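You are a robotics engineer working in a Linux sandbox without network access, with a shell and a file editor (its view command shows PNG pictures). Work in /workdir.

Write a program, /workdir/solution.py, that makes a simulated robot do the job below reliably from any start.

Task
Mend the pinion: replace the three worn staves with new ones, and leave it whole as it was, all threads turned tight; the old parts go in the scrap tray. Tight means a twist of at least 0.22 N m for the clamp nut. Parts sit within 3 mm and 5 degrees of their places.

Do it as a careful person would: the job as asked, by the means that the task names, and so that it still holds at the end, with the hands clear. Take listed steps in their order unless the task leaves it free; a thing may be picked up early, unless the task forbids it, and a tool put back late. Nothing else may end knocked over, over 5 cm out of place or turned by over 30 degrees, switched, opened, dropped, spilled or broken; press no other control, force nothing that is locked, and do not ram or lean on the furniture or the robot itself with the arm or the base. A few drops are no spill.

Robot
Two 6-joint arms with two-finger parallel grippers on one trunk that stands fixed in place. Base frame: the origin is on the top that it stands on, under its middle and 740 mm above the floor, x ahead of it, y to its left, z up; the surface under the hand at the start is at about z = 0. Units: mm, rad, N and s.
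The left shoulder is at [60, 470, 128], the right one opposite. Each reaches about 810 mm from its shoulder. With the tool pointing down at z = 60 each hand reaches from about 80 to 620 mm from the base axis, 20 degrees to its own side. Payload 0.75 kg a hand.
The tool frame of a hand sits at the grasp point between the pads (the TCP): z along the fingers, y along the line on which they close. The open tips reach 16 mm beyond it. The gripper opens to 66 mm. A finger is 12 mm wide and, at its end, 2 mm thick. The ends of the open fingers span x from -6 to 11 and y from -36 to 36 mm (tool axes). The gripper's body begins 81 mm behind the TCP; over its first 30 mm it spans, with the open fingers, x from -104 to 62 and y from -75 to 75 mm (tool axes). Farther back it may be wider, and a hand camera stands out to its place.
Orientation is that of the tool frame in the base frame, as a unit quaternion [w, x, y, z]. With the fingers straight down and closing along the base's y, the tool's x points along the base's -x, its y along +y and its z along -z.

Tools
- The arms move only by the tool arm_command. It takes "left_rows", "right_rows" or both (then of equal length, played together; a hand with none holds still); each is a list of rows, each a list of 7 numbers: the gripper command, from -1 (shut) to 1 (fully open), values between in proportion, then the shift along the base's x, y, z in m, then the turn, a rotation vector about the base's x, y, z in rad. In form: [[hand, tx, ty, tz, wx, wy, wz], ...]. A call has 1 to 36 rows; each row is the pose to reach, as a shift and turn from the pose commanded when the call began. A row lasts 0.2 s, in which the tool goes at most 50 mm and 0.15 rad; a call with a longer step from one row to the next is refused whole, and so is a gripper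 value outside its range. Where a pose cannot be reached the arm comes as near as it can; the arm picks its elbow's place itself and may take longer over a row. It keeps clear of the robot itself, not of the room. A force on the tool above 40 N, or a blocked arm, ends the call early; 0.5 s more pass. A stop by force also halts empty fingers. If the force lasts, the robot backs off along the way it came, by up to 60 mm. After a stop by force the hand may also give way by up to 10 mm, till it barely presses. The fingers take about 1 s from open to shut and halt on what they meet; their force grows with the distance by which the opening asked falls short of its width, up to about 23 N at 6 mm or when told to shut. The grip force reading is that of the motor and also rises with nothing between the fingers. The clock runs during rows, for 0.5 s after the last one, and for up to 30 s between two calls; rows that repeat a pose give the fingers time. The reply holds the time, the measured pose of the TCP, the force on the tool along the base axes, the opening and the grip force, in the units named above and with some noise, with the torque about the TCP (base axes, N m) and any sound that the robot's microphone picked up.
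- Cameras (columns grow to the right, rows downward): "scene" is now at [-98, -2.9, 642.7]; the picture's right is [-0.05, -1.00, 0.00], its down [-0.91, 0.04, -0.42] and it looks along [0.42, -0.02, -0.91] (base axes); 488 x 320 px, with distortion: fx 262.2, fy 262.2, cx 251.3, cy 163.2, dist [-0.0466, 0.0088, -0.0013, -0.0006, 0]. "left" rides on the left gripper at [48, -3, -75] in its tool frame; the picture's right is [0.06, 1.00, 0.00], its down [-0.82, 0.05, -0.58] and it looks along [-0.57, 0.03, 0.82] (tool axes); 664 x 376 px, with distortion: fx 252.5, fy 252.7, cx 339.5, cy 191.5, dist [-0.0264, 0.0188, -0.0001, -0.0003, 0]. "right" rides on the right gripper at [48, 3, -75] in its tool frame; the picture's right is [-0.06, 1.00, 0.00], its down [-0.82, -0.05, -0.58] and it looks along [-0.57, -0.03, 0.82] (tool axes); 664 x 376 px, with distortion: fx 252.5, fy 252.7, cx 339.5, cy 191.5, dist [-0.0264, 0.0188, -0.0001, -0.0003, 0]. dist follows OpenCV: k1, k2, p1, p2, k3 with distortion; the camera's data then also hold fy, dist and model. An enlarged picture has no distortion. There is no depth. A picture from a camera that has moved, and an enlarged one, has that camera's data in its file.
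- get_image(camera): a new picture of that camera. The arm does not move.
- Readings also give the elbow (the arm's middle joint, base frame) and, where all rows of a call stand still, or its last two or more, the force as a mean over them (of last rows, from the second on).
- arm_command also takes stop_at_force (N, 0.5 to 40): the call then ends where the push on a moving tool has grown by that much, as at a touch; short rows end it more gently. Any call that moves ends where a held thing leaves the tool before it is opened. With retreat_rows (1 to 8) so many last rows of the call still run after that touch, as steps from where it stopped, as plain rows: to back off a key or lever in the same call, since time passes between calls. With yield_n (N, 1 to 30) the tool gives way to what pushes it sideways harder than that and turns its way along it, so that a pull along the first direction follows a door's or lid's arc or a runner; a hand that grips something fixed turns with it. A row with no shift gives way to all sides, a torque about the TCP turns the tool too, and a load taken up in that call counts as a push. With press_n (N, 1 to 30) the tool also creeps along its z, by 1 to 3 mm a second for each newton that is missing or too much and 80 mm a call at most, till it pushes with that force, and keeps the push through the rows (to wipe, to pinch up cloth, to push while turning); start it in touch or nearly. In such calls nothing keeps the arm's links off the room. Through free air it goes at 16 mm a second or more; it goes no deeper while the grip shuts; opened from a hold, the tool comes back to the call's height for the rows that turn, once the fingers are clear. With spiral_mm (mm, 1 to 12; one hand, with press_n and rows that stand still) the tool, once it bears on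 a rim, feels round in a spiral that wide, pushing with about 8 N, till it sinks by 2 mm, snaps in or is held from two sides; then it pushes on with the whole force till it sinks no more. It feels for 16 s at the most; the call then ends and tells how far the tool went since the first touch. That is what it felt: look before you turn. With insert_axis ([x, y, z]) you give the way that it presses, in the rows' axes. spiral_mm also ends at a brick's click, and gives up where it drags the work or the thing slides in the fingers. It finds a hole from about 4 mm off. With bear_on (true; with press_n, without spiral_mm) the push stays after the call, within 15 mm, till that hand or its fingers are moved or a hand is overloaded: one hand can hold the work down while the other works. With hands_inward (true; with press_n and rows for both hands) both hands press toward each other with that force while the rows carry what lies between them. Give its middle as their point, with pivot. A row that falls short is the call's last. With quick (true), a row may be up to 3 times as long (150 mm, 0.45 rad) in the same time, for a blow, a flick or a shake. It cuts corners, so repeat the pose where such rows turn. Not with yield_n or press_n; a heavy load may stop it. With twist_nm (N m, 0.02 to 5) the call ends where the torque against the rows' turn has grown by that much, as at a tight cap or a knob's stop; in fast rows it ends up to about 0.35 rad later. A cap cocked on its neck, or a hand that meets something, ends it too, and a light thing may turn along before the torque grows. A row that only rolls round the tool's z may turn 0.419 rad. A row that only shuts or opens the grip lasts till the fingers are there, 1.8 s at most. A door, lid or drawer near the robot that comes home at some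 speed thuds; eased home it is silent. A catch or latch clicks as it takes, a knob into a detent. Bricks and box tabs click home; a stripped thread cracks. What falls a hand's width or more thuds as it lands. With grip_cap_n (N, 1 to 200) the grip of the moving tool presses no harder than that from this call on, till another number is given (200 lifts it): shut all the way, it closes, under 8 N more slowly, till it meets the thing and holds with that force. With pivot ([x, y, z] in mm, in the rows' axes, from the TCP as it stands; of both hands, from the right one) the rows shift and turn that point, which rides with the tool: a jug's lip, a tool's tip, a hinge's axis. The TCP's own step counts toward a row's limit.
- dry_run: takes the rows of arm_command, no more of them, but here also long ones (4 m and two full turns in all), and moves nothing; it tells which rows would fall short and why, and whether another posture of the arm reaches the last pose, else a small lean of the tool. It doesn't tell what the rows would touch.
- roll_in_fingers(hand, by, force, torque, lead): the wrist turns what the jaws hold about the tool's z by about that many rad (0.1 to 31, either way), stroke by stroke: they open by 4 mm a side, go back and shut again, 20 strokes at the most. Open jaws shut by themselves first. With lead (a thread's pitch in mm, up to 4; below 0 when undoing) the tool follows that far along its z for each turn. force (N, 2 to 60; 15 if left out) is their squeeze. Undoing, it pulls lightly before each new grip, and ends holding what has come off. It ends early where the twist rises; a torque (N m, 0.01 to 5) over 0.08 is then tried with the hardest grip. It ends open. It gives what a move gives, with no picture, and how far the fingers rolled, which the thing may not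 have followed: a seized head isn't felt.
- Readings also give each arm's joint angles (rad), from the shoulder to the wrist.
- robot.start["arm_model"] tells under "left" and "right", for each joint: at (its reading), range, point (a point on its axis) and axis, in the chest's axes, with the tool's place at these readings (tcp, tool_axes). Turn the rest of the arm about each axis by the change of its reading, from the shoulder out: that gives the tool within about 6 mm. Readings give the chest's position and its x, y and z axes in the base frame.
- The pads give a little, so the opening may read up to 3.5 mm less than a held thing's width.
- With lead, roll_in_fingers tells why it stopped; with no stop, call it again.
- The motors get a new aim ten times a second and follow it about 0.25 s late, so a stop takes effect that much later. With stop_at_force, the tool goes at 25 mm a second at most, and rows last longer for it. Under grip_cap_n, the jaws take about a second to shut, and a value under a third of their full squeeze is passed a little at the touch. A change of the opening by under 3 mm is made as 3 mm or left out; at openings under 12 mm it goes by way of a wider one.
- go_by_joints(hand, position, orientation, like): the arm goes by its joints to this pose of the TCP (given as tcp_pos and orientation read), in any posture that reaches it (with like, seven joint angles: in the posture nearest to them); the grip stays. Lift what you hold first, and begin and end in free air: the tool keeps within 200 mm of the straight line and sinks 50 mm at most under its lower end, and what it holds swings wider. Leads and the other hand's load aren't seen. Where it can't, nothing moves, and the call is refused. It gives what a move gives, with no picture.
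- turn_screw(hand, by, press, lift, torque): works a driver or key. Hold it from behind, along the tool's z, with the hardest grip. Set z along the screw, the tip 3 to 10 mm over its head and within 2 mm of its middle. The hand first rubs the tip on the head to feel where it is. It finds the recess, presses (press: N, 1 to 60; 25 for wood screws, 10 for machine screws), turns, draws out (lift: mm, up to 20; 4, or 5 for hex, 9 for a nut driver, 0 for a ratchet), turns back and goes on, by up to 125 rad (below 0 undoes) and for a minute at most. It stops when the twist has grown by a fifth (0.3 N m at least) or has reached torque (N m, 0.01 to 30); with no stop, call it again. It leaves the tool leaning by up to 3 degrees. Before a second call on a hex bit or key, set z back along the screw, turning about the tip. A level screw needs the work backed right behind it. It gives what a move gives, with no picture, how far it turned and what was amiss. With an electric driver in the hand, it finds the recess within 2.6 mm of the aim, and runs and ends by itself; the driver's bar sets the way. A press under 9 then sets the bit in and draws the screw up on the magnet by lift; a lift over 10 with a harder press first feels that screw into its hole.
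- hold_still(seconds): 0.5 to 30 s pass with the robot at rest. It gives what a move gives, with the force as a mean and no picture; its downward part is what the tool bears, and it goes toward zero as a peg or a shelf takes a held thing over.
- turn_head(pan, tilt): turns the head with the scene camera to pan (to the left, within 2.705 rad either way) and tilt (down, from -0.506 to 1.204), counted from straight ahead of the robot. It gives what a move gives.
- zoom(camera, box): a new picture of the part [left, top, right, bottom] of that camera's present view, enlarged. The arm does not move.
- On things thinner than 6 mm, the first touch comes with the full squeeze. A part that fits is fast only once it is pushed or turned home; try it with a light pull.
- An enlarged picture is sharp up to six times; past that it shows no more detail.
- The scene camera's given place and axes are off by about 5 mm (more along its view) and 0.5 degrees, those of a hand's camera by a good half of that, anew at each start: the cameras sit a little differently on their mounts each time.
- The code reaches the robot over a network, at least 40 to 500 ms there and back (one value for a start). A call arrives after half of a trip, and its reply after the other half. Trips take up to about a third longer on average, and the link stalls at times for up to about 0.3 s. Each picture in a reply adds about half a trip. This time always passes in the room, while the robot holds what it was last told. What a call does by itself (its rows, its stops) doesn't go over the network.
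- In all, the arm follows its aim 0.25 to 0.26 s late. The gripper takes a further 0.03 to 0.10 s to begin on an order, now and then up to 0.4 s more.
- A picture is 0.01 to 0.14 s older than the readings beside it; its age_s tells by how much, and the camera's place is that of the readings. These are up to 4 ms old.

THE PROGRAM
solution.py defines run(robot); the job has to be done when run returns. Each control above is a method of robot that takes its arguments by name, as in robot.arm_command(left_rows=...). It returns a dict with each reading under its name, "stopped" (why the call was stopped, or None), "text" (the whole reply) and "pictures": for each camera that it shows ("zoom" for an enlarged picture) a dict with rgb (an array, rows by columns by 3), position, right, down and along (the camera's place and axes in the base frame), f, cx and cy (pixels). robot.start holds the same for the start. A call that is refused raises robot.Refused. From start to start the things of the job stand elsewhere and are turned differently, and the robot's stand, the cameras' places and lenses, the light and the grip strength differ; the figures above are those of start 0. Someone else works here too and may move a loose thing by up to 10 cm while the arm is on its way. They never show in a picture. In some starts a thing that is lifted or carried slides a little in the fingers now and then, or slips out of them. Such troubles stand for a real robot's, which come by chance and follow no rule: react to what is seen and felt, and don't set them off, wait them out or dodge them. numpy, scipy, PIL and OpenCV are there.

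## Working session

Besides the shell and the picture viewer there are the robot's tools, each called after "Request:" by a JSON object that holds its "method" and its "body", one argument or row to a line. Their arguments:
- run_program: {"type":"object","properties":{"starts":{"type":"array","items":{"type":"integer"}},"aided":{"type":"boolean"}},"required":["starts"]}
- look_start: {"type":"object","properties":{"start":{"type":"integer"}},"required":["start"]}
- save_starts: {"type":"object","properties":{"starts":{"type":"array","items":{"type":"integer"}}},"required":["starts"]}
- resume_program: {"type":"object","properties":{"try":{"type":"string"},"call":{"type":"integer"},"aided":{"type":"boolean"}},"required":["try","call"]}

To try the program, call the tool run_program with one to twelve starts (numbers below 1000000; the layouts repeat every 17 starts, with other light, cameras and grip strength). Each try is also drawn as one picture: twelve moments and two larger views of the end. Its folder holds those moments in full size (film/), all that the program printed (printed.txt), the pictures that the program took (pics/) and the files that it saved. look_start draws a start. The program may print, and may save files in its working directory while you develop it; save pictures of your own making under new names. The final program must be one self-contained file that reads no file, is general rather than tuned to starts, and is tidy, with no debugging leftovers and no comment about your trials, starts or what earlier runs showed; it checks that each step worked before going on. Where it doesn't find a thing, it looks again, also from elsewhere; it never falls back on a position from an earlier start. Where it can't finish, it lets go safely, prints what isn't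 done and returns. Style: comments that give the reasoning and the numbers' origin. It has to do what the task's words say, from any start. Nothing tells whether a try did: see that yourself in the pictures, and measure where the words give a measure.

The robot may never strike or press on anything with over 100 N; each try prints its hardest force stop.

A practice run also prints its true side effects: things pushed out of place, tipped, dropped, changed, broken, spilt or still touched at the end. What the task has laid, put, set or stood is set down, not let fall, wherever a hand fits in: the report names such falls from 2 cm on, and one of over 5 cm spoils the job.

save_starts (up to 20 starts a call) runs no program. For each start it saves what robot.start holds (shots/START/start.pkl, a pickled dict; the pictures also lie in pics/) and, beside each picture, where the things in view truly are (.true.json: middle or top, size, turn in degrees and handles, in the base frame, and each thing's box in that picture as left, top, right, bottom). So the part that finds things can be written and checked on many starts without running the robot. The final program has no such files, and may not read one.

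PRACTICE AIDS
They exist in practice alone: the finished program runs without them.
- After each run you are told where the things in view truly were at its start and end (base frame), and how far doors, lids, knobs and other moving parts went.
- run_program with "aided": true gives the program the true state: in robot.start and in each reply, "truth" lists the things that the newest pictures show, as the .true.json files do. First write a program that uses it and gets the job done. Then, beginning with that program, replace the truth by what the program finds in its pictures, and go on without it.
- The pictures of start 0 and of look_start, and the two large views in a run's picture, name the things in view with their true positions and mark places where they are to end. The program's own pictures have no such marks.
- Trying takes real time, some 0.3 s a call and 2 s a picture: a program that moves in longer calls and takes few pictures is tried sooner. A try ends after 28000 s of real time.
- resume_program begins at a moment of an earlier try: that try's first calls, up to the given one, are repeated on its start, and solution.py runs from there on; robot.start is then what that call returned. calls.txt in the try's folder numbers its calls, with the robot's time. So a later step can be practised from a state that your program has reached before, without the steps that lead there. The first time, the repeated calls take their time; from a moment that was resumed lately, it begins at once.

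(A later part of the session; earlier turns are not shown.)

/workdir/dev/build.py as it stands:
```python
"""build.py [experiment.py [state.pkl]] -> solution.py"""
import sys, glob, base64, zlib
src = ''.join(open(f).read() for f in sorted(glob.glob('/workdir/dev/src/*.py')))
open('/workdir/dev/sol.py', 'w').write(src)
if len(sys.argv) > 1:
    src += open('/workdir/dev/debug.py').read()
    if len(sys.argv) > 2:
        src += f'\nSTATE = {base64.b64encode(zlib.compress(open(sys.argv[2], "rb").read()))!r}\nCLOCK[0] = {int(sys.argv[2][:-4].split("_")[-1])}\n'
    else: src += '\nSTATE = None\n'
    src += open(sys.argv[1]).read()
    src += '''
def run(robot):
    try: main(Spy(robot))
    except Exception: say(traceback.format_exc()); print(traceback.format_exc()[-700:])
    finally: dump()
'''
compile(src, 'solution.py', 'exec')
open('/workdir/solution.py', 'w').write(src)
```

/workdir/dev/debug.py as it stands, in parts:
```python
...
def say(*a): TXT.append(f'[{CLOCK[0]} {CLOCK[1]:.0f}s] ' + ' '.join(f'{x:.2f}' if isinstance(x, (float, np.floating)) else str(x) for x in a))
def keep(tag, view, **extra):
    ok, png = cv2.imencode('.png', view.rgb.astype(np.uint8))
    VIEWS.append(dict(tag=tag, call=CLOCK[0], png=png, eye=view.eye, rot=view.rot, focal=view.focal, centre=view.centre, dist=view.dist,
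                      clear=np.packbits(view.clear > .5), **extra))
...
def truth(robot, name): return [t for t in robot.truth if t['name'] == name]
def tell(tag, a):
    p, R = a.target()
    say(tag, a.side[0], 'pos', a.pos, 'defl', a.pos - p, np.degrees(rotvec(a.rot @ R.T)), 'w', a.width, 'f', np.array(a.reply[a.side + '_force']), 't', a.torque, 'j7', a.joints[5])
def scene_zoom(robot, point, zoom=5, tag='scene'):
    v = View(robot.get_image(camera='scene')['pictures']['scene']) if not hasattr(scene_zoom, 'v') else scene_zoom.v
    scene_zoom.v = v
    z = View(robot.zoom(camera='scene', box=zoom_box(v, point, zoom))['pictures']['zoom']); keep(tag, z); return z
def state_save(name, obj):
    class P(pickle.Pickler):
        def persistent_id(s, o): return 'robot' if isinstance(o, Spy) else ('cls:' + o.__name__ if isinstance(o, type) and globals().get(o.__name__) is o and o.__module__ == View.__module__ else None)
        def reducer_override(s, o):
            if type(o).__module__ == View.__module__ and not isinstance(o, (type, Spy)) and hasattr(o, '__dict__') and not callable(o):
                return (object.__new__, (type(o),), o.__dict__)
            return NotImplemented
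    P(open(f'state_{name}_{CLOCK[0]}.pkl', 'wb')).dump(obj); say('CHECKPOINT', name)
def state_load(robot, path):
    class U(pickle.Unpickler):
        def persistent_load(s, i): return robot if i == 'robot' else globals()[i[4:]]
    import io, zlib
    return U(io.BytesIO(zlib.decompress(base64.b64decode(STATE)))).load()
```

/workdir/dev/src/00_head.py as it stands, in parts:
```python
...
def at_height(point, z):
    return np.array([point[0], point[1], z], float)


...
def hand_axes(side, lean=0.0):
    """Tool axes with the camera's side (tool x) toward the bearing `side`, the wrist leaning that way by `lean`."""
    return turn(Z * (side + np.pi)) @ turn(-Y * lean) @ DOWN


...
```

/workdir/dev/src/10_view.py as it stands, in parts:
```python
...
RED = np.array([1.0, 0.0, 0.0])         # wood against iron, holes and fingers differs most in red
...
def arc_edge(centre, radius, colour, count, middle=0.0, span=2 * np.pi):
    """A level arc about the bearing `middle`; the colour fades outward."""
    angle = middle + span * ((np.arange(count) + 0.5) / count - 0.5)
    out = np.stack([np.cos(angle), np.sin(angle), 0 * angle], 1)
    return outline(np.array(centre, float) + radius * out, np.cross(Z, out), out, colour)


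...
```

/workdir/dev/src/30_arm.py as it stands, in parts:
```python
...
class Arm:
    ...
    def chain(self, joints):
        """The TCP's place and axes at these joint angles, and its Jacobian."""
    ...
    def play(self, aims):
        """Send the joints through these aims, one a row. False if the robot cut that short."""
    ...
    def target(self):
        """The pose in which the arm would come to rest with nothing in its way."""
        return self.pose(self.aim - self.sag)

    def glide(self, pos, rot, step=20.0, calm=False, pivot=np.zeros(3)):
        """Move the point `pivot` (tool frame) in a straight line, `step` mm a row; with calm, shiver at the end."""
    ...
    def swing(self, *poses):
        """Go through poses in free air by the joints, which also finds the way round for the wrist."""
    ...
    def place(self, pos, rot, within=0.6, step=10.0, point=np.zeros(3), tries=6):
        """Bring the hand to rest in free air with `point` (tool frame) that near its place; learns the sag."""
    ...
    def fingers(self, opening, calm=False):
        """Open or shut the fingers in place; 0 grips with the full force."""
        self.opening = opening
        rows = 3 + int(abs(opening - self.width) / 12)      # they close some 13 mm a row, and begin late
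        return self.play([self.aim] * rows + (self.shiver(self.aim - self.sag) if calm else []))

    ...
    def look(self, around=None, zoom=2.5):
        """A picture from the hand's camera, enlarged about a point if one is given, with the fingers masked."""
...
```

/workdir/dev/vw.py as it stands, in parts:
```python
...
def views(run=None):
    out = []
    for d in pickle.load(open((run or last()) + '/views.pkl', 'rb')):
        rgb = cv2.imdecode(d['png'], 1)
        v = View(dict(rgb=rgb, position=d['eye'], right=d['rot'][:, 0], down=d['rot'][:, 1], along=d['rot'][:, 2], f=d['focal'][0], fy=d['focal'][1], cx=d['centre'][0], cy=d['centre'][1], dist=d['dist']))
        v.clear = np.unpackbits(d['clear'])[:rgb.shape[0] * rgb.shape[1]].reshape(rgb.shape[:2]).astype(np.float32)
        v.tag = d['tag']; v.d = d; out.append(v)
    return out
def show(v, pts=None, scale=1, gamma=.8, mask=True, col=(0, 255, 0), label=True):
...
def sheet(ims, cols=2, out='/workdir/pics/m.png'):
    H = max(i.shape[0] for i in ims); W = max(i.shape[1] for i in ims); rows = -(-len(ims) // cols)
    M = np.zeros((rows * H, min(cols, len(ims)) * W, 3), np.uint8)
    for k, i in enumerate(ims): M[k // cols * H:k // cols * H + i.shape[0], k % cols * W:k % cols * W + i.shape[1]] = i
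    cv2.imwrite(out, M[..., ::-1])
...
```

```bash
cd /workdir && cat > dev/m1.py <<'EOF'
from vw import *
V = {v.tag + str(v.d['call']): v for v in views('/workdir/runs/010_start0')}
print(V.keys())
C = np.array([195, 40, 0.])
def circ(r, z, n=60): return arc_edge(C + [0, 0, z], r, RED, n)[:, 0]
ims = []
for k in V:
    if k.startswith('nut'):
        v = V[k]; print(k, v.eye - C)
        pts = np.vstack([circ(4, 165, 20), circ(8, 165, 30), circ(16.5, 155), circ(16.5, 152), circ(18.5, 150), circ(18.5, 129)])
        ims.append(show(v, pts, 1.4, mask=False))
sheet(ims, 2)
EOF
cd dev && python3 m1.py
```

```text
dict_keys(['cal011', 'cal114', 'cal217', 'cal320', 'nut025', 'nut129', 'nut236', 'nut344', 'cal048', 'cal151', 'cal254', 'cal357', 'scene60'])
nut025 [ -3.21  91.72 275.28]
nut129 [ 95.43  98.51 248.54]
nut236 [-104.05  100.23  227.6 ]
nut344 [ -2.46 147.79 209.67]
```

View /workdir/pics/m.png

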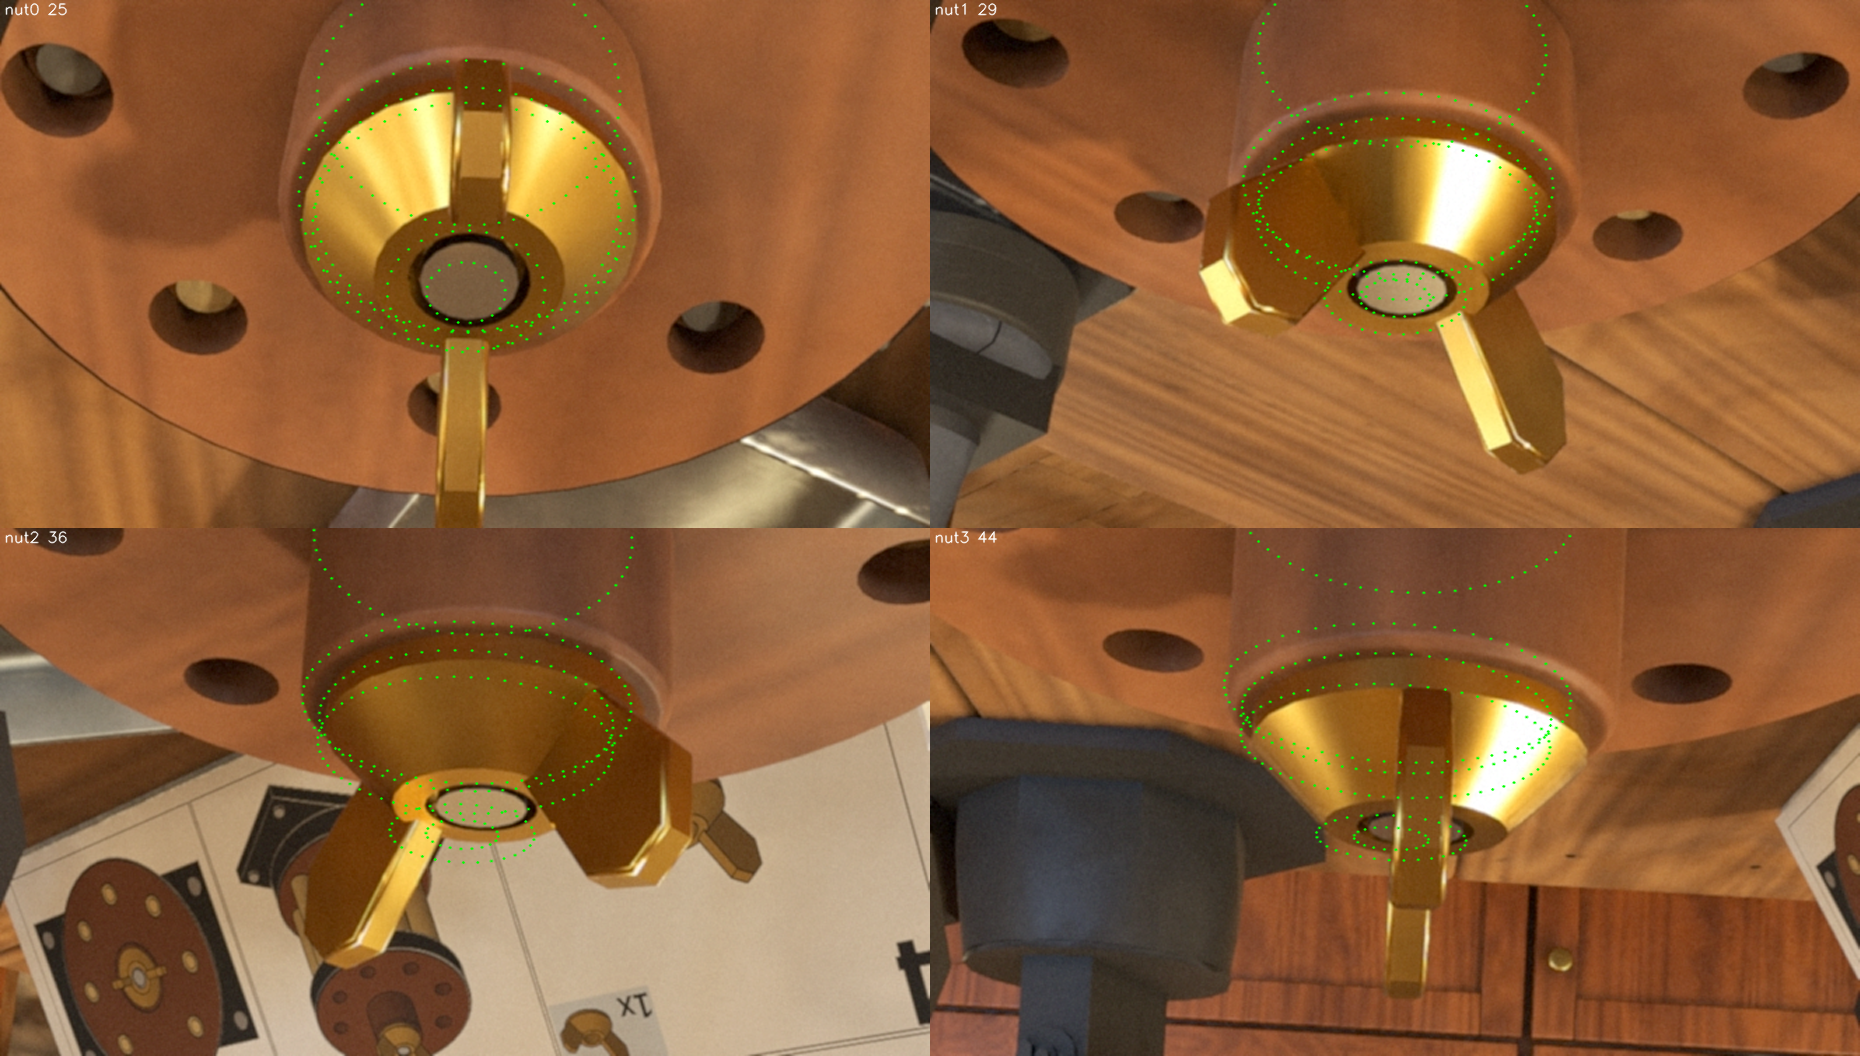

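```bash
cd /workdir
cat > dev/x2.py <<'EOF'
def roll(a, by, step=0.3, rise=0.0):
    n = int(np.ceil(abs(by) / step)); j0 = a.aim.copy(); d = np.zeros(6); d[5] = by * np.sign(a.chain(a.aim)[2][5, 5])
    return a.play([j0 + d * (i + 1) / n for i in range(n)] + [j0 + d])
def main(robot):
    A, C = state_load(robot, None)
    a = A['left']
    def nut():
        scene_zoom(robot, C + [0, 0, 165], 6)
        t = truth(robot, 'clamp nut'); say('nut', t)
    say([t['name'] for t in robot.start.get('truth', [])])
    R = hand_axes(0.0)
    a.swing((at_height(C, 230), R)); a.place(at_height(C, 200), R, .5); tell('over', a)
    keep('over', a.look(C + [0, 0, 165], 2.5))
    a.place(at_height(C, 171), R, .5); tell('down', a)
    keep('down', a.look(C + [0, 0, 165], 2))
    nut(); say([t['name'] for t in robot.truth])
    state_save('atnut', (A, C))
    for k in range(4):
        a.fingers(0); tell('shut', a); say(a.reply['left_gripper_force'])
        if k == 0:
            keep('shut', a.look(C + [0, 0, 165], 2))
            for i in range(10):
                roll(a, 0.02); tell('  t', a)
            roll(a, np.pi - .2)
        else: roll(a, np.pi)
        tell('turned', a)
        keep('turned', a.look(C + [0, 0, 165], 2))
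        a.fingers(66); tell('open', a)
        roll(a, -np.pi); tell('back', a)
        nut()
    state_save('stroked', (A, C))
EOF
python3 dev/build.py dev/x2.py runs/010_start0/state_cal_60.pkl && tail -3 runs/010_start0/calls.txt | cut -c1-200
```

```text
58 128.5 s arm_command
59 128.6 s get_image
60 128.8 s zoom
```

Request:
{"method": "resume_program", "body": {
  "try": "010_start0",
  "call": 60,
  "aided": true
}}

```text
start 0: the program ran to its end; ended at 226 s after 52 calls; force stops 0; side effects: none; picture: runs/011_start0/film.png
truly, at the start (base frame, mm): pale stave middle [298.0, 333.0, 54.0], turned -94.0 degrees; pale stave middle [230.0, 75.0, 76.0], turned -90.0 degrees; pale stave middle [294.0, 273.0, 54.0], turned -94.0 degrees; pale stave middle [160.0, 75.0, 76.0], turned -90.0 degrees; pale stave middle [290.0, 213.0, 54.0], turned -94.0 degrees; pale stave middle [160.0, 5.0, 76.0], turned -90.0 degrees; top disc middle [195.0, 40.0, 133.0], turned -90.0 degrees; clamp nut middle [195.0, 40.0, 165.0], turned -90.0 degrees; worn stave middle [145.0, 40.0, 76.0], turned -90.0 degrees; scrap top [234.0, -188.0, 4.0], turned -118.0 degrees; stave rack middle [294.0, 273.0, 8.0], turned -94.0 degrees; lantern leaflet middle [459.0, -210.0, 133.0], turned -90.0 degrees; scrap tray middle [234.0, -188.0, 18.0], turned -118.0 degrees
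truly, at the end (base frame, mm): pale stave middle [195.0, -10.0, 76.0], turned -90.0 degrees; pale stave middle [298.0, 333.0, 54.0], turned -94.0 degrees; pale stave middle [245.0, 40.0, 76.0], turned -90.0 degrees; pale stave middle [230.0, 75.0, 76.0], turned -90.0 degrees; pale stave middle [294.0, 273.0, 54.0], turned -94.0 degrees; pale stave middle [160.0, 75.0, 76.0], turned -90.0 degrees; pale stave middle [290.0, 213.0, 54.0], turned -94.0 degrees; pale stave middle [160.0, 5.0, 76.0], turned -90.0 degrees; top disc middle [195.0, 40.0, 133.0], turned -90.0 degrees; clamp nut middle [195.0, 40.0, 168.0], turned -92.0 degrees; worn stave middle [230.0, 5.0, 76.0], turned -90.0 degrees; worn stave middle [145.0, 40.0, 76.0], turned -90.0 degrees; scrap top [234.0, -188.0, 4.0], turned -118.0 degrees; scrap tray middle [234.0, -188.0, 18.0], turned -118.0 degrees; stave rack middle [294.0, 273.0, 8.0], turned -94.0 degrees; lantern leaflet middle [459.0, -210.0, 133.0], turned -90.0 degrees
```

```bash
cd /workdir && cut -c1-260 runs/011_start0/say.txt && python3 dev/vw.py - 3 0.9 over down shut turned
```

```text
[60 0s] ['pale stave', 'pale stave', 'pale stave', 'pale stave', 'pale stave', 'pale stave', 'pale stave', 'top disc', 'clamp nut', 'worn stave', 'worn stave', 'worn stave', 'scrap', 'stave rack', 'lantern leaflet', 'scrap tray']
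[67 153s] over l pos [194.5   39.24 199.38] defl [-0.2  -0.3  -0.25] [-0.08 -0.05  0.02] w 66.00 f [ 0.8 -5.8  1.4] t [0.08 0.   0.02] j7 -1.83
[74 172s] down l pos [195.12  39.33 171.69] defl [ 0.05 -0.27  0.28] [-0.04 -0.03  0.01] w 66.00 f [ 0.2  0.7 -0.5] t [-0.06  0.01  0.02] j7 -1.84
[77 172s] nut [{'name': 'clamp nut', 'centre': [195.0, 40.0, 165.0], 'size': [54.0, 33.0, 25.0], 'yaw': -90.0, 'tilt': 0, 'foot_top_z': [152.0, 177.0]}]
[77 172s] ['pale stave', 'pale stave', 'pale stave', 'pale stave', 'pale stave', 'pale stave', 'pale stave', 'top disc', 'clamp nut', 'worn stave', 'worn stave', 'scrap', 'scrap tray', 'stave rack', 'lantern leaflet']
[77 172s] CHECKPOINT atnut
[78 176s] shut l pos [195.09  39.73 171.71] defl [0.02 0.13 0.29] [ 0.07 -0.    0.02] w 53.20 f [0.5 1.5 0.3] t [-0.07  0.04 -0.02] j7 -1.84
[78 176s] 23.10
[80 177s]   t l pos [195.09  39.73 171.71] defl [0.02 0.13 0.29] [ 0.07 -0.   -0.55] w 53.20 f [ 0.7  0.4 -0.1] t [-0.07  0.06 -0.16] j7 -1.83
[81 178s]   t l pos [195.09  39.73 171.71] defl [0.02 0.13 0.29] [ 0.07 -0.   -0.38] w 53.20 f [-0.2  0.4  0.5] t [-0.01  0.06 -0.17] j7 -1.80
[82 179s]   t l pos [195.17  39.75 171.7 ] defl [0.1  0.16 0.29] [ 0.1  -0.1  -0.25] w 53.20 f [-0.2 -0.4  0.4] t [ 0.07  0.1  -0.12] j7 -1.78
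[83 180s]   t l pos [195.17  39.75 171.7 ] defl [0.1  0.16 0.29] [ 0.1  -0.1  -0.31] w 53.20 f [ 0.3  0.8 -0.4] t [ 0.11  0.07 -0.13] j7 -1.76
[84 181s]   t l pos [195.22  39.61 171.78] defl [0.15 0.01 0.37] [ 0.1  -0.1  -0.37] w 53.20 f [-0.2  1.  -0.8] t [ 0.13  0.08 -0.11] j7 -1.74
[85 182s]   t l pos [195.21  39.55 171.79] defl [ 0.14 -0.05  0.37] [ 0.09 -0.1  -0.48] w 53.20 f [0.2 0.6 0. ] t [ 0.17  0.05 -0.13] j7 -1.72
[86 183s]   t l pos [195.21  39.55 171.79] defl [ 0.14 -0.05  0.37] [ 0.09 -0.1  -0.37] w 53.20 f [0.5 0.4 0.7] t [ 0.17  0.1  -0.07] j7 -1.70
[87 184s]   t l pos [195.21  39.55 171.79] defl [ 0.14 -0.05  0.37] [ 0.09 -0.1  -0.37] w 53.20 f [ 0.7  0.8 -0.4] t [ 0.17  0.07 -0.1 ] j7 -1.68
[88 185s]   t l pos [195.29  39.57 171.78] defl [ 0.23 -0.02  0.37] [ 0.12 -0.19 -0.29] w 53.20 f [0.9 0.5 0.9] t [ 0.3   0.13 -0.1 ] j7 -1.66
[89 186s]   t l pos [195.29  39.57 171.78] defl [ 0.23 -0.02  0.37] [ 0.12 -0.19 -0.41] w 53.20 f [-0.1 -0.4  0.3] t [ 0.33  0.11 -0.11] j7 -1.64
[90 189s] turned l pos [196.27  39.91 171.9 ] defl [1.17 0.4  0.48] [ 0.12 -0.5  -0.18] w 53.20 f [ 0.8 -0.4  0.6] t [ 0.32 -0.01 -0.1 ] j7 1.30
[92 191s] open l pos [196.11  39.54 171.9 ] defl [1.   0.03 0.49] [ 0.05 -0.55 -0.23] w 66.00 f [ 0.8 -3.1  1.2] t [ 0.02  0.07 -0.05] j7 1.30
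[93 194s] back l pos [194.77  38.41 171.38] defl [-0.3  -1.18 -0.03] [-0.33 -0.13  0.1 ] w 66.00 f [ 1.4 -4.4  1.3] t [0.07 0.07 0.07] j7 -1.83
[94 194s] nut [{'name': 'clamp nut', 'centre': [195.0, 40.0, 165.0], 'size': [54.0, 33.0, 25.0], 'yaw': 90.0, 'tilt': 0, 'foot_top_z': [153.0, 178.0]}]
[95 197s] shut l pos [194.62  39.73 171.49] defl [-0.45  0.14  0.07] [ 0.04 -0.13  0.07] w 53.20 f [-0.3 -0.1  0.2] t [-0.01  0.07 -0.03] j7 -1.83
[95 197s] 22.70
[96 200s] turned l pos [196.36  39.85 170.7 ] defl [ 1.26  0.34 -0.72] [ 0.04 -0.42 -0.24] w 51.60 f [0.8 0.5 0. ] t [ 0.07  0.08 -0.1 ] j7 1.30
[98 202s] open l pos [196.3   40.03 170.88] defl [ 1.19  0.52 -0.54] [ 0.13 -0.39 -0.12] w 65.60 f [ 0.2  0.1 -1.4] t [-0.06  0.01 -0.03] j7 1.30
[99 205s] back l pos [194.45  39.16 170.97] defl [-0.62 -0.44 -0.44] [-0.17  0.01  0.08] w 65.60 f [ 0.2 -2.2 -0.5] t [0.03 0.03 0.04] j7 -1.83
[100 205s] nut [{'name': 'clamp nut', 'centre': [195.0, 40.0, 166.0], 'size': [54.0, 33.0, 25.0], 'yaw': -91.0, 'tilt': 0, 'foot_top_z': [154.0, 179.0]}]
[101 207s] shut l pos [194.74  39.84 170.73] defl [-0.33  0.24 -0.69] [0.   0.04 0.13] w 51.60 f [-1.1  1.2 -0.4] t [-0.08  0.    0.  ] j7 -1.83
[101 207s] 23.50
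[102 210s] turned l pos [196.74  39.77 170.99] defl [ 1.63  0.26 -0.43] [ 0.06 -0.43 -0.37] w 51.40 f [ 0.1  0.9 -0.5] t [ 0.17 -0.08 -0.1 ] j7 1.30
[104 212s] open l pos [196.55  40.09 171.08] defl [ 1.44  0.58 -0.34] [ 0.15 -0.4   0.08] w 66.00 f [ 0.4  1.1 -1.6] t [-0.06  0.02 -0.04] j7 1.31
[105 215s] back l pos [195.08  39.13 171.14] defl [ 0.01 -0.47 -0.28] [-0.17 -0.06  0.17] w 66.00 f [ 0.9 -3.6  1.3] t [0.07 0.09 0.08] j7 -1.83
[106 215s] nut [{'name': 'clamp nut', 'centre': [195.0, 40.0, 167.0], 'size': [54.0, 33.0, 25.0], 'yaw': 88.0, 'tilt': 0, 'foot_top_z': [155.0, 180.0]}]
[107 218s] shut l pos [195.29  39.7  170.9 ] defl [ 0.22  0.1  -0.52] [ 0.02 -0.13  0.1 ] w 51.40 f [-0.1  2.5 -0.6] t [-0.14  0.05  0.03] j7 -1.83
[107 218s] 22.50
[108 221s] turned l pos [196.37  39.78 171.1 ] defl [ 1.27  0.28 -0.32] [ 0.01 -0.53 -0.4 ] w 51.20 f [-0.8  1.6 -0.3] t [ 0.18 -0.03 -0.11] j7 1.30
[110 223s] open l pos [194.66  39.92 171.23] defl [-0.44  0.41 -0.19] [ 0.08 -0.13 -0.18] w 66.00 f [ 0.   0.4 -0.1] t [-0.06 -0.01 -0.02] j7 1.30
[111 226s] back l pos [194.27  39.4  171.46] defl [-0.8  -0.2   0.05] [-0.07 -0.05  0.02] w 66.00 f [-0.9 -1.3 -0.2] t [0.09 0.   0.06] j7 -1.83
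[112 226s] nut [{'name': 'clamp nut', 'centre': [195.0, 40.0, 168.0], 'size': [54.0, 33.0, 25.0], 'yaw': -92.0, 'tilt': 0, 'foot_top_z': [155.0, 180.0]}]
[112 226s] CHECKPOINT stroked
[('over', 68), ('down', 75), ('shut', 79), ('turned', 91), ('turned', 97), ('turned', 103), ('turned', 109)]
```

View /workdir/pics/m.png

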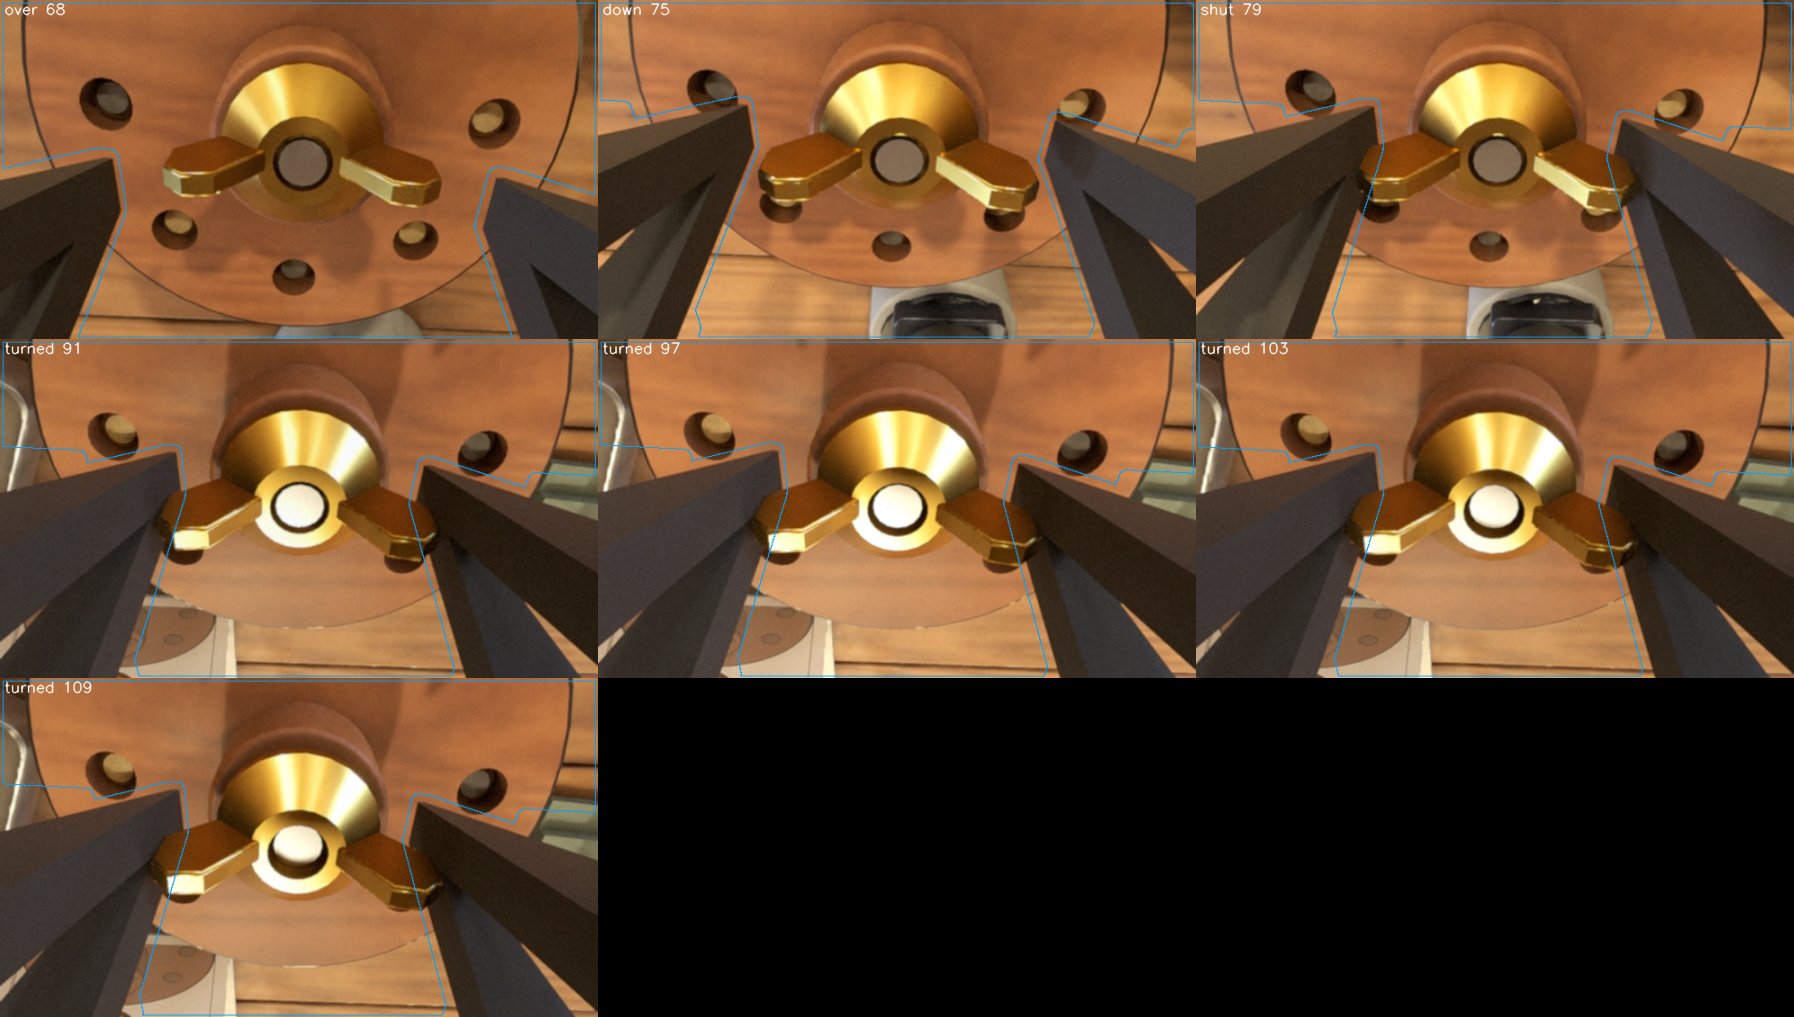

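```bash
cd /workdir && cat > dev/x3.py <<'EOF'
def roll(a, by, step=0.3, rise=0.0):
    n = int(np.ceil(abs(by) / step)); j0 = a.aim.copy(); d = np.zeros(6); d[5] = by * np.sign(a.chain(a.aim)[2][5, 5])
    return a.play([j0 + d * (i + 1) / n for i in range(n)] + [j0 + d])
def main(robot):
    A, C = state_load(robot, None)
    a = A['left']
    def nut():
        scene_zoom(robot, C + [0, 0, 165], 6)
        t = truth(robot, 'clamp nut'); say('nut', t)
    R = hand_axes(0.0)
    for k in range(4, 20):
        z = 176 + .75 * k
        a.place(at_height(C, z), R, .8, tries=2)
        a.fingers(0); tell('shut', a); z0 = a.pos[2]
        p, Rr = a.target(); a.glide(p + 1.5 * Z, Rr)
        roll(a, np.pi)
        tell('turned', a)
        p, Rr = a.target(); a.glide(p + 3.5 * Z, Rr, 1, calm=True); tell('pulled', a); say('rose', a.pos[2] - z0)
        if a.pos[2] - z0 > 3.5: break
        a.glide(p - .75 * Z, Rr, 2)
        a.fingers(66)
        roll(a, -np.pi)
        if k % 2: nut()
    keep('off', a.look(C + [0, 0, 170], 2)); nut()
    p, Rr = a.target(); a.glide(p + 10 * Z, Rr, 2, calm=True); tell('up', a)
    keep('off', a.look(C + [0, 0, 170], 2))
    p, Rr = a.target(); a.glide(p + 25 * Z, Rr, 5, calm=True); tell('up', a)
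    keep('off', a.look(C + [0, 0, 170], 2)); nut()
    state_save('nutoff', (A, C))
EOF
python3 dev/build.py dev/x3.py runs/011_start0/state_stroked_112.pkl
```

```text
(no output)
```

Request:
{"method": "resume_program", "body": {
  "try": "011_start0",
  "call": 112,
  "aided": true
}}

```text
start 0: the program ran to its end; ended at 402 s after 77 calls; force stops 0; side effects: lp nut is still touched; picture: runs/012_start0/film.png
truly, at the start (base frame, mm): pale stave middle [298.0, 333.0, 54.0], turned -94.0 degrees; pale stave middle [230.0, 75.0, 76.0], turned -90.0 degrees; pale stave middle [294.0, 273.0, 54.0], turned -94.0 degrees; pale stave middle [160.0, 75.0, 76.0], turned -90.0 degrees; pale stave middle [290.0, 213.0, 54.0], turned -94.0 degrees; pale stave middle [160.0, 5.0, 76.0], turned -90.0 degrees; top disc middle [195.0, 40.0, 133.0], turned -90.0 degrees; clamp nut middle [195.0, 40.0, 165.0], turned -90.0 degrees; worn stave middle [145.0, 40.0, 76.0], turned -90.0 degrees; scrap top [234.0, -188.0, 4.0], turned -118.0 degrees; stave rack middle [294.0, 273.0, 8.0], turned -94.0 degrees; lantern leaflet middle [459.0, -210.0, 133.0], turned -90.0 degrees; scrap tray middle [234.0, -188.0, 18.0], turned -118.0 degrees
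truly, at the end (base frame, mm): pale stave middle [195.0, -10.0, 76.0], turned -90.0 degrees; pale stave middle [298.0, 333.0, 54.0], turned -94.0 degrees; pale stave middle [245.0, 40.0, 76.0], turned -90.0 degrees; pale stave middle [230.0, 75.0, 76.0], turned -90.0 degrees; pale stave middle [294.0, 273.0, 54.0], turned -94.0 degrees; pale stave middle [160.0, 75.0, 76.0], turned -90.0 degrees; pale stave middle [290.0, 213.0, 54.0], turned -94.0 degrees; pale stave middle [160.0, 5.0, 76.0], turned -90.0 degrees; top disc middle [195.0, 40.0, 133.0], turned -90.0 degrees; clamp nut middle [195.0, 41.0, 213.0], turned -92.0 degrees; worn stave middle [230.0, 5.0, 76.0], turned -90.0 degrees; worn stave middle [195.0, 90.0, 76.0], turned -90.0 degrees; worn stave middle [145.0, 40.0, 76.0], turned -90.0 degrees; scrap top [234.0, -188.0, 4.0], turned -118.0 degrees; scrap tray middle [234.0, -188.0, 18.0], turned -118.0 degrees; stave rack middle [294.0, 273.0, 8.0], turned -94.0 degrees
```

```bash
cd /workdir && grep -v turned $(ls -d runs/* | tail -1)/say.txt | cut -c1-170 | tail -32 && python3 dev/vw.py - 3 0.9 off scene
```

```text
[115 235s] shut l pos [194.91  39.72 177.54] defl [-0.05 -0.66 -0.46] [-0.21 -0.02  0.01] w 53.20 f [ 0.5 -3.7  0.9] t [0.14 0.04 0.04] j7 -1.84
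[118 243s] pulled l pos [196.42  39.74 179.05] defl [ 1.42 -0.54 -3.95] [ 0.37 -0.32  0.17] w 53.20 f [ 2.3 -5.9 -0.5] t [ 0.06 -0.05 -0.02] j7 1.31
[118 243s] rose 1.51
[123 255s] shut l pos [194.57  39.72 179.56] defl [-0.19 -0.03  0.08] [-0.02  0.05  0.  ] w 53.20 f [-0.1  0.9 -0.4] t [-0.07  0.01  0.01] j7 -1.83
[126 263s] pulled l pos [196.29  39.7  180.42] defl [ 1.49  0.03 -4.05] [ 0.19 -0.31 -0.08] w 53.20 f [ 1.7 -7.5  0.1] t [ 0.12 -0.06 -0.06] j7 1.31
[126 263s] rose 0.86
[131 269s] nut [{'name': 'clamp nut', 'centre': [195.0, 40.0, 170.0], 'size': [54.0, 33.0, 25.0], 'yaw': -92.0, 'tilt': 0, 'foot_top_z': [157.0, 182.0]}]
[134 278s] shut l pos [194.72  39.71 181.26] defl [-0.09 -0.32  0.34] [-0.13 -0.05 -0.01] w 53.20 f [-0.6 -0.5 -0.1] t [-0.07  0.01 -0.02] j7 -1.84
[137 286s] pulled l pos [196.24  39.75 182.48] defl [ 1.39 -0.19 -3.44] [ 0.24 -0.31  0.03] w 53.20 f [ 1.2 -2.  -0.8] t [-0.12 -0.08 -0.03] j7 1.31
[137 286s] rose 1.22
[143 301s] shut l pos [194.65  39.87 183.2 ] defl [-0.17 -0.38  0.76] [-0.2   0.05 -0.05] w 53.20 f [ 1.1 -5.2  2.4] t [0.28 0.11 0.  ] j7 -1.84
[146 308s] pulled l pos [196.63  39.74 183.76] defl [ 1.77 -0.42 -3.68] [ 0.11 -0.4   0.24] w 53.20 f [ 2.  -2.1  0.3] t [-0.12 -0.02 -0.04] j7 1.31
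[146 308s] rose 0.56
[150 315s] nut [{'name': 'clamp nut', 'centre': [195.0, 40.0, 171.0], 'size': [54.0, 33.0, 25.0], 'yaw': -92.0, 'tilt': 0, 'foot_top_z': [159.0, 184.0]}]
[152 320s] shut l pos [194.8   39.74 181.32] defl [-0.25 -0.12  0.  ] [ 0.   -0.03 -0.05] w 53.20 f [ 1.  -1.4  0. ] t [0.09 0.06 0.03] j7 -1.84
[155 328s] pulled l pos [196.29  39.82 182.43] defl [ 1.21  0.05 -3.89] [ 0.31 -0.41  0.34] w 53.20 f [-0.4  3.3 -5.5] t [-0.35 -0.04 -0.08] j7 1.31
[155 328s] rose 1.10
[160 340s] shut l pos [195.03  39.71 183.72] defl [-0.01 -0.06  0.02] [-0.09 -0.03 -0.  ] w 53.20 f [ 2.6 -6.   2.2] t [0.2  0.06 0.02] j7 -1.83
[163 348s] pulled l pos [195.83  39.6  184.46] defl [ 0.76 -0.07 -4.24] [ 0.37 -0.32 -0.14] w 53.20 f [ 1.1 -1.7 -4. ] t [-0.09  0.   -0.03] j7 1.31
[163 348s] rose 0.74
[167 354s] nut [{'name': 'clamp nut', 'centre': [195.0, 40.0, 173.0], 'size': [54.0, 33.0, 25.0], 'yaw': -92.0, 'tilt': 0, 'foot_top_z': [161.0, 186.0]}]
[170 362s] shut l pos [194.29  39.89 183.12] defl [-0.49 -0.23 -0.05] [ 0.    0.04 -0.12] w 53.20 f [ 1.1 -2.2  0.7] t [0.17 0.05 0.02] j7 -1.84
[173 370s] pulled l pos [196.68  39.62 183.87] defl [ 1.86 -0.4  -4.3 ] [ 0.26 -0.4  -0.05] w 53.20 f [ 1.4 -2.9 -0.3] t [-0.02 -0.06  0.01] j7 1.30
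[173 370s] rose 0.75
[179 385s] shut l pos [196.07  39.75 185.51] defl [ 0.3  -1.    0.84] [-0.37 -0.05 -0.1 ] w 53.20 f [-0.7  0.9 -0.1] t [ 0.1  -0.16  0.02] j7 -1.84
[182 393s] pulled l pos [195.03  40.31 190.4 ] defl [-0.76 -0.35  0.73] [ 0.01 -0.3   0.  ] w 53.20 f [-0.4  1.4 -1.5] t [-0.1  -0.01  0.01] j7 1.31
[182 393s] rose 4.89
[184 393s] nut [{'name': 'clamp nut', 'centre': [195.0, 41.0, 179.0], 'size': [54.0, 33.0, 25.0], 'yaw': -92.0, 'tilt': 0, 'foot_top_z': [166.0, 192.0]}]
[185 398s] up l pos [195.11  39.58 200.19] defl [-0.69 -1.09  0.52] [-0.16 -0.44  0.08] w 53.20 f [ 0.9 -4.1  1.2] t [ 0.06 -0.03  0.02] j7 1.31
[187 402s] up l pos [194.97  40.35 223.73] defl [-0.83 -0.31 -0.94] [ 0.18 -0.25  0.05] w 53.20 f [ 0.2 -1.3 -1.1] t [ 0.02 -0.04  0.02] j7 1.31
[189 402s] nut [{'name': 'clamp nut', 'centre': [195.0, 41.0, 213.0], 'size': [54.0, 33.0, 25.0], 'yaw': -92.0, 'tilt': 0, 'foot_top_z': [200.0, 225.0]}]
[189 402s] CHECKPOINT nutoff
[('scene', 131), ('scene', 150), ('scene', 167), ('off', 183), ('scene', 184), ('off', 186), ('off', 188), ('scene', 189)]
```

View /workdir/pics/m.png

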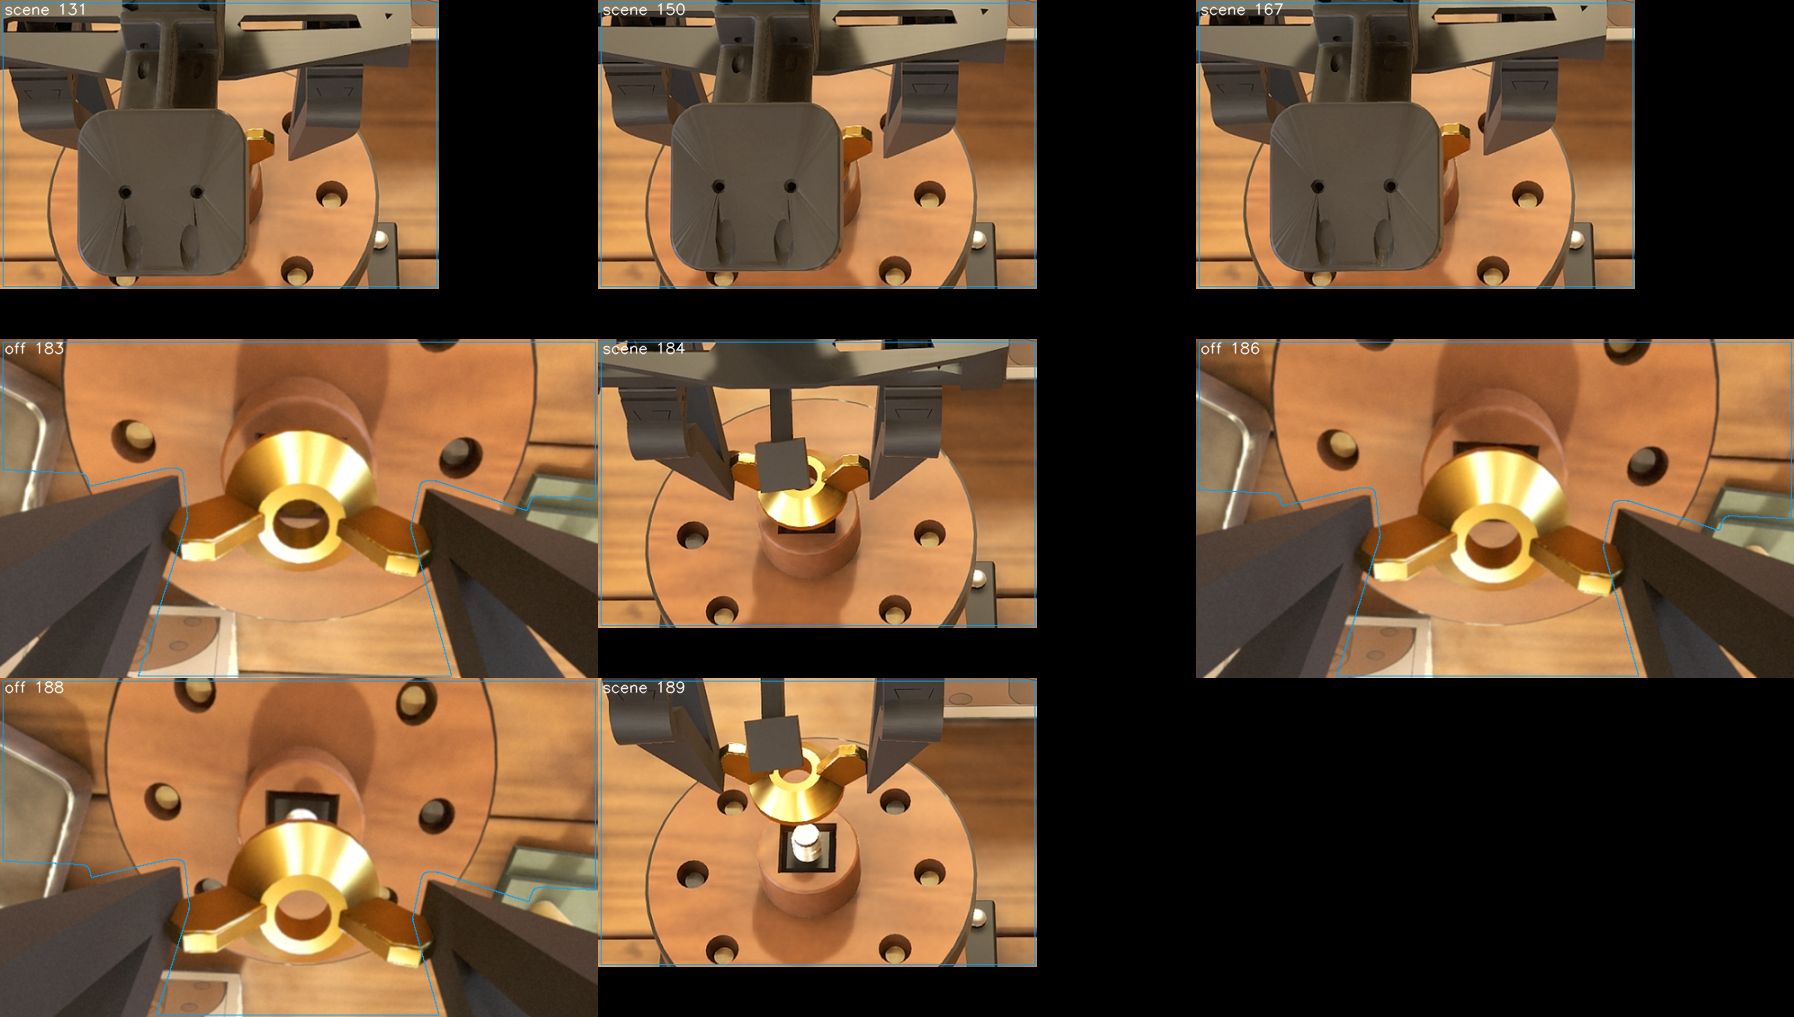

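```bash
cd /workdir
cat > dev/x4.py <<'EOF'
def roll(a, by, step=0.3, rise=0.0):
    n = int(np.ceil(abs(by) / step)); j0 = a.aim.copy(); d = np.zeros(6); d[5] = by * np.sign(a.chain(a.aim)[2][5, 5])
    return a.play([j0 + d * (i + 1) / n for i in range(n)] + [j0 + d])
def main(robot):
    A, C = state_load(robot, None)
    a = A['left']
    def nut():
        scene_zoom(robot, C + [0, 0, 165], 6)
        t = truth(robot, 'clamp nut'); say('nut', t[0]['centre'], t[0]['yaw'], t[0]['tilt'], t[0]['foot_top_z']) if t else 0
    R = hand_axes(np.pi)
    # nut base = TCP - 24
    for off in ([3, 0], [2, 0], [1.2, 0], [0, 2], [0, -2], [-2, 0], [0, 0]):
        p = C + [*off, 0]
        a.place(at_height(p, 193), R, .4); tell(f'above {off}', a)
        a.glide(at_height(p, 183), R, 1, calm=True); tell('  down', a); nut()
        if off != [0, 0]: a.glide(at_height(p, 193), R, 2)
    for k in range(16):
        z0 = a.pos[2]
        a.glide(at_height(C, z0 - 2), R)
        ok = a.play([a.aim]); 
        tq = []
        for i in range(4):
            roll(a, -np.pi / 4); tq.append(a.torque[2]); 
            if abs(a.aim[5] - a.joints[5]) > .03: break
        tell('turned', a); say(np.array(tq))
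        if abs(a.aim[5] - a.joints[5]) > .03: break
        if k < 3:
            p, Rr = a.target(); a.glide(p + 6 * Z, Rr, 1, calm=True); tell('pulled', a)
            a.glide(p + 2 * Z, Rr, 2)
        z = a.pos[2]
        a.fingers(66); roll(a, np.pi); nut()
        a.place(at_height(C, 186 - .75 * (k + 1)), R, .8, tries=2)
        a.fingers(0)
        if k == 10: state_save('nearly', (A, C))
    nut()
EOF
python3 dev/build.py dev/x4.py runs/012_start0/state_nutoff_189.pkl
```

```text
(no output)
```

Request:
{"method": "resume_program", "body": {
  "try": "012_start0",
  "call": 189,
  "aided": true
}}

```text
start 0: the program ran to its end; ended at 921 s after 254 calls; force stops 0; side effects: lp nut is still touched; picture: runs/013_start0/film.png
truly, at the start (base frame, mm): pale stave middle [298.0, 333.0, 54.0], turned -94.0 degrees; pale stave middle [230.0, 75.0, 76.0], turned -90.0 degrees; pale stave middle [294.0, 273.0, 54.0], turned -94.0 degrees; pale stave middle [160.0, 75.0, 76.0], turned -90.0 degrees; pale stave middle [290.0, 213.0, 54.0], turned -94.0 degrees; pale stave middle [160.0, 5.0, 76.0], turned -90.0 degrees; top disc middle [195.0, 40.0, 133.0], turned -90.0 degrees; clamp nut middle [195.0, 40.0, 165.0], turned -90.0 degrees; worn stave middle [145.0, 40.0, 76.0], turned -90.0 degrees; scrap top [234.0, -188.0, 4.0], turned -118.0 degrees; stave rack middle [294.0, 273.0, 8.0], turned -94.0 degrees; lantern leaflet middle [459.0, -210.0, 133.0], turned -90.0 degrees; scrap tray middle [234.0, -188.0, 18.0], turned -118.0 degrees
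truly, at the end (base frame, mm): pale stave middle [195.0, -10.0, 76.0], turned -90.0 degrees; pale stave middle [298.0, 333.0, 54.0], turned -94.0 degrees; pale stave middle [245.0, 40.0, 76.0], turned -90.0 degrees; pale stave middle [230.0, 75.0, 76.0], turned -90.0 degrees; pale stave middle [294.0, 273.0, 54.0], turned -94.0 degrees; pale stave middle [160.0, 75.0, 76.0], turned -90.0 degrees; pale stave middle [290.0, 213.0, 54.0], turned -94.0 degrees; pale stave middle [160.0, 5.0, 76.0], turned -90.0 degrees; top disc middle [195.0, 40.0, 133.0], turned -90.0 degrees; clamp nut middle [195.0, 40.0, 164.0], turned -179.0 degrees; worn stave middle [230.0, 5.0, 76.0], turned -90.0 degrees; worn stave middle [195.0, 90.0, 76.0], turned -90.0 degrees; worn stave middle [145.0, 40.0, 76.0], turned -90.0 degrees; scrap top [234.0, -188.0, 4.0], turned -118.0 degrees; scrap tray middle [234.0, -188.0, 18.0], turned -118.0 degrees; stave rack middle [294.0, 273.0, 8.0], turned -94.0 degrees
```

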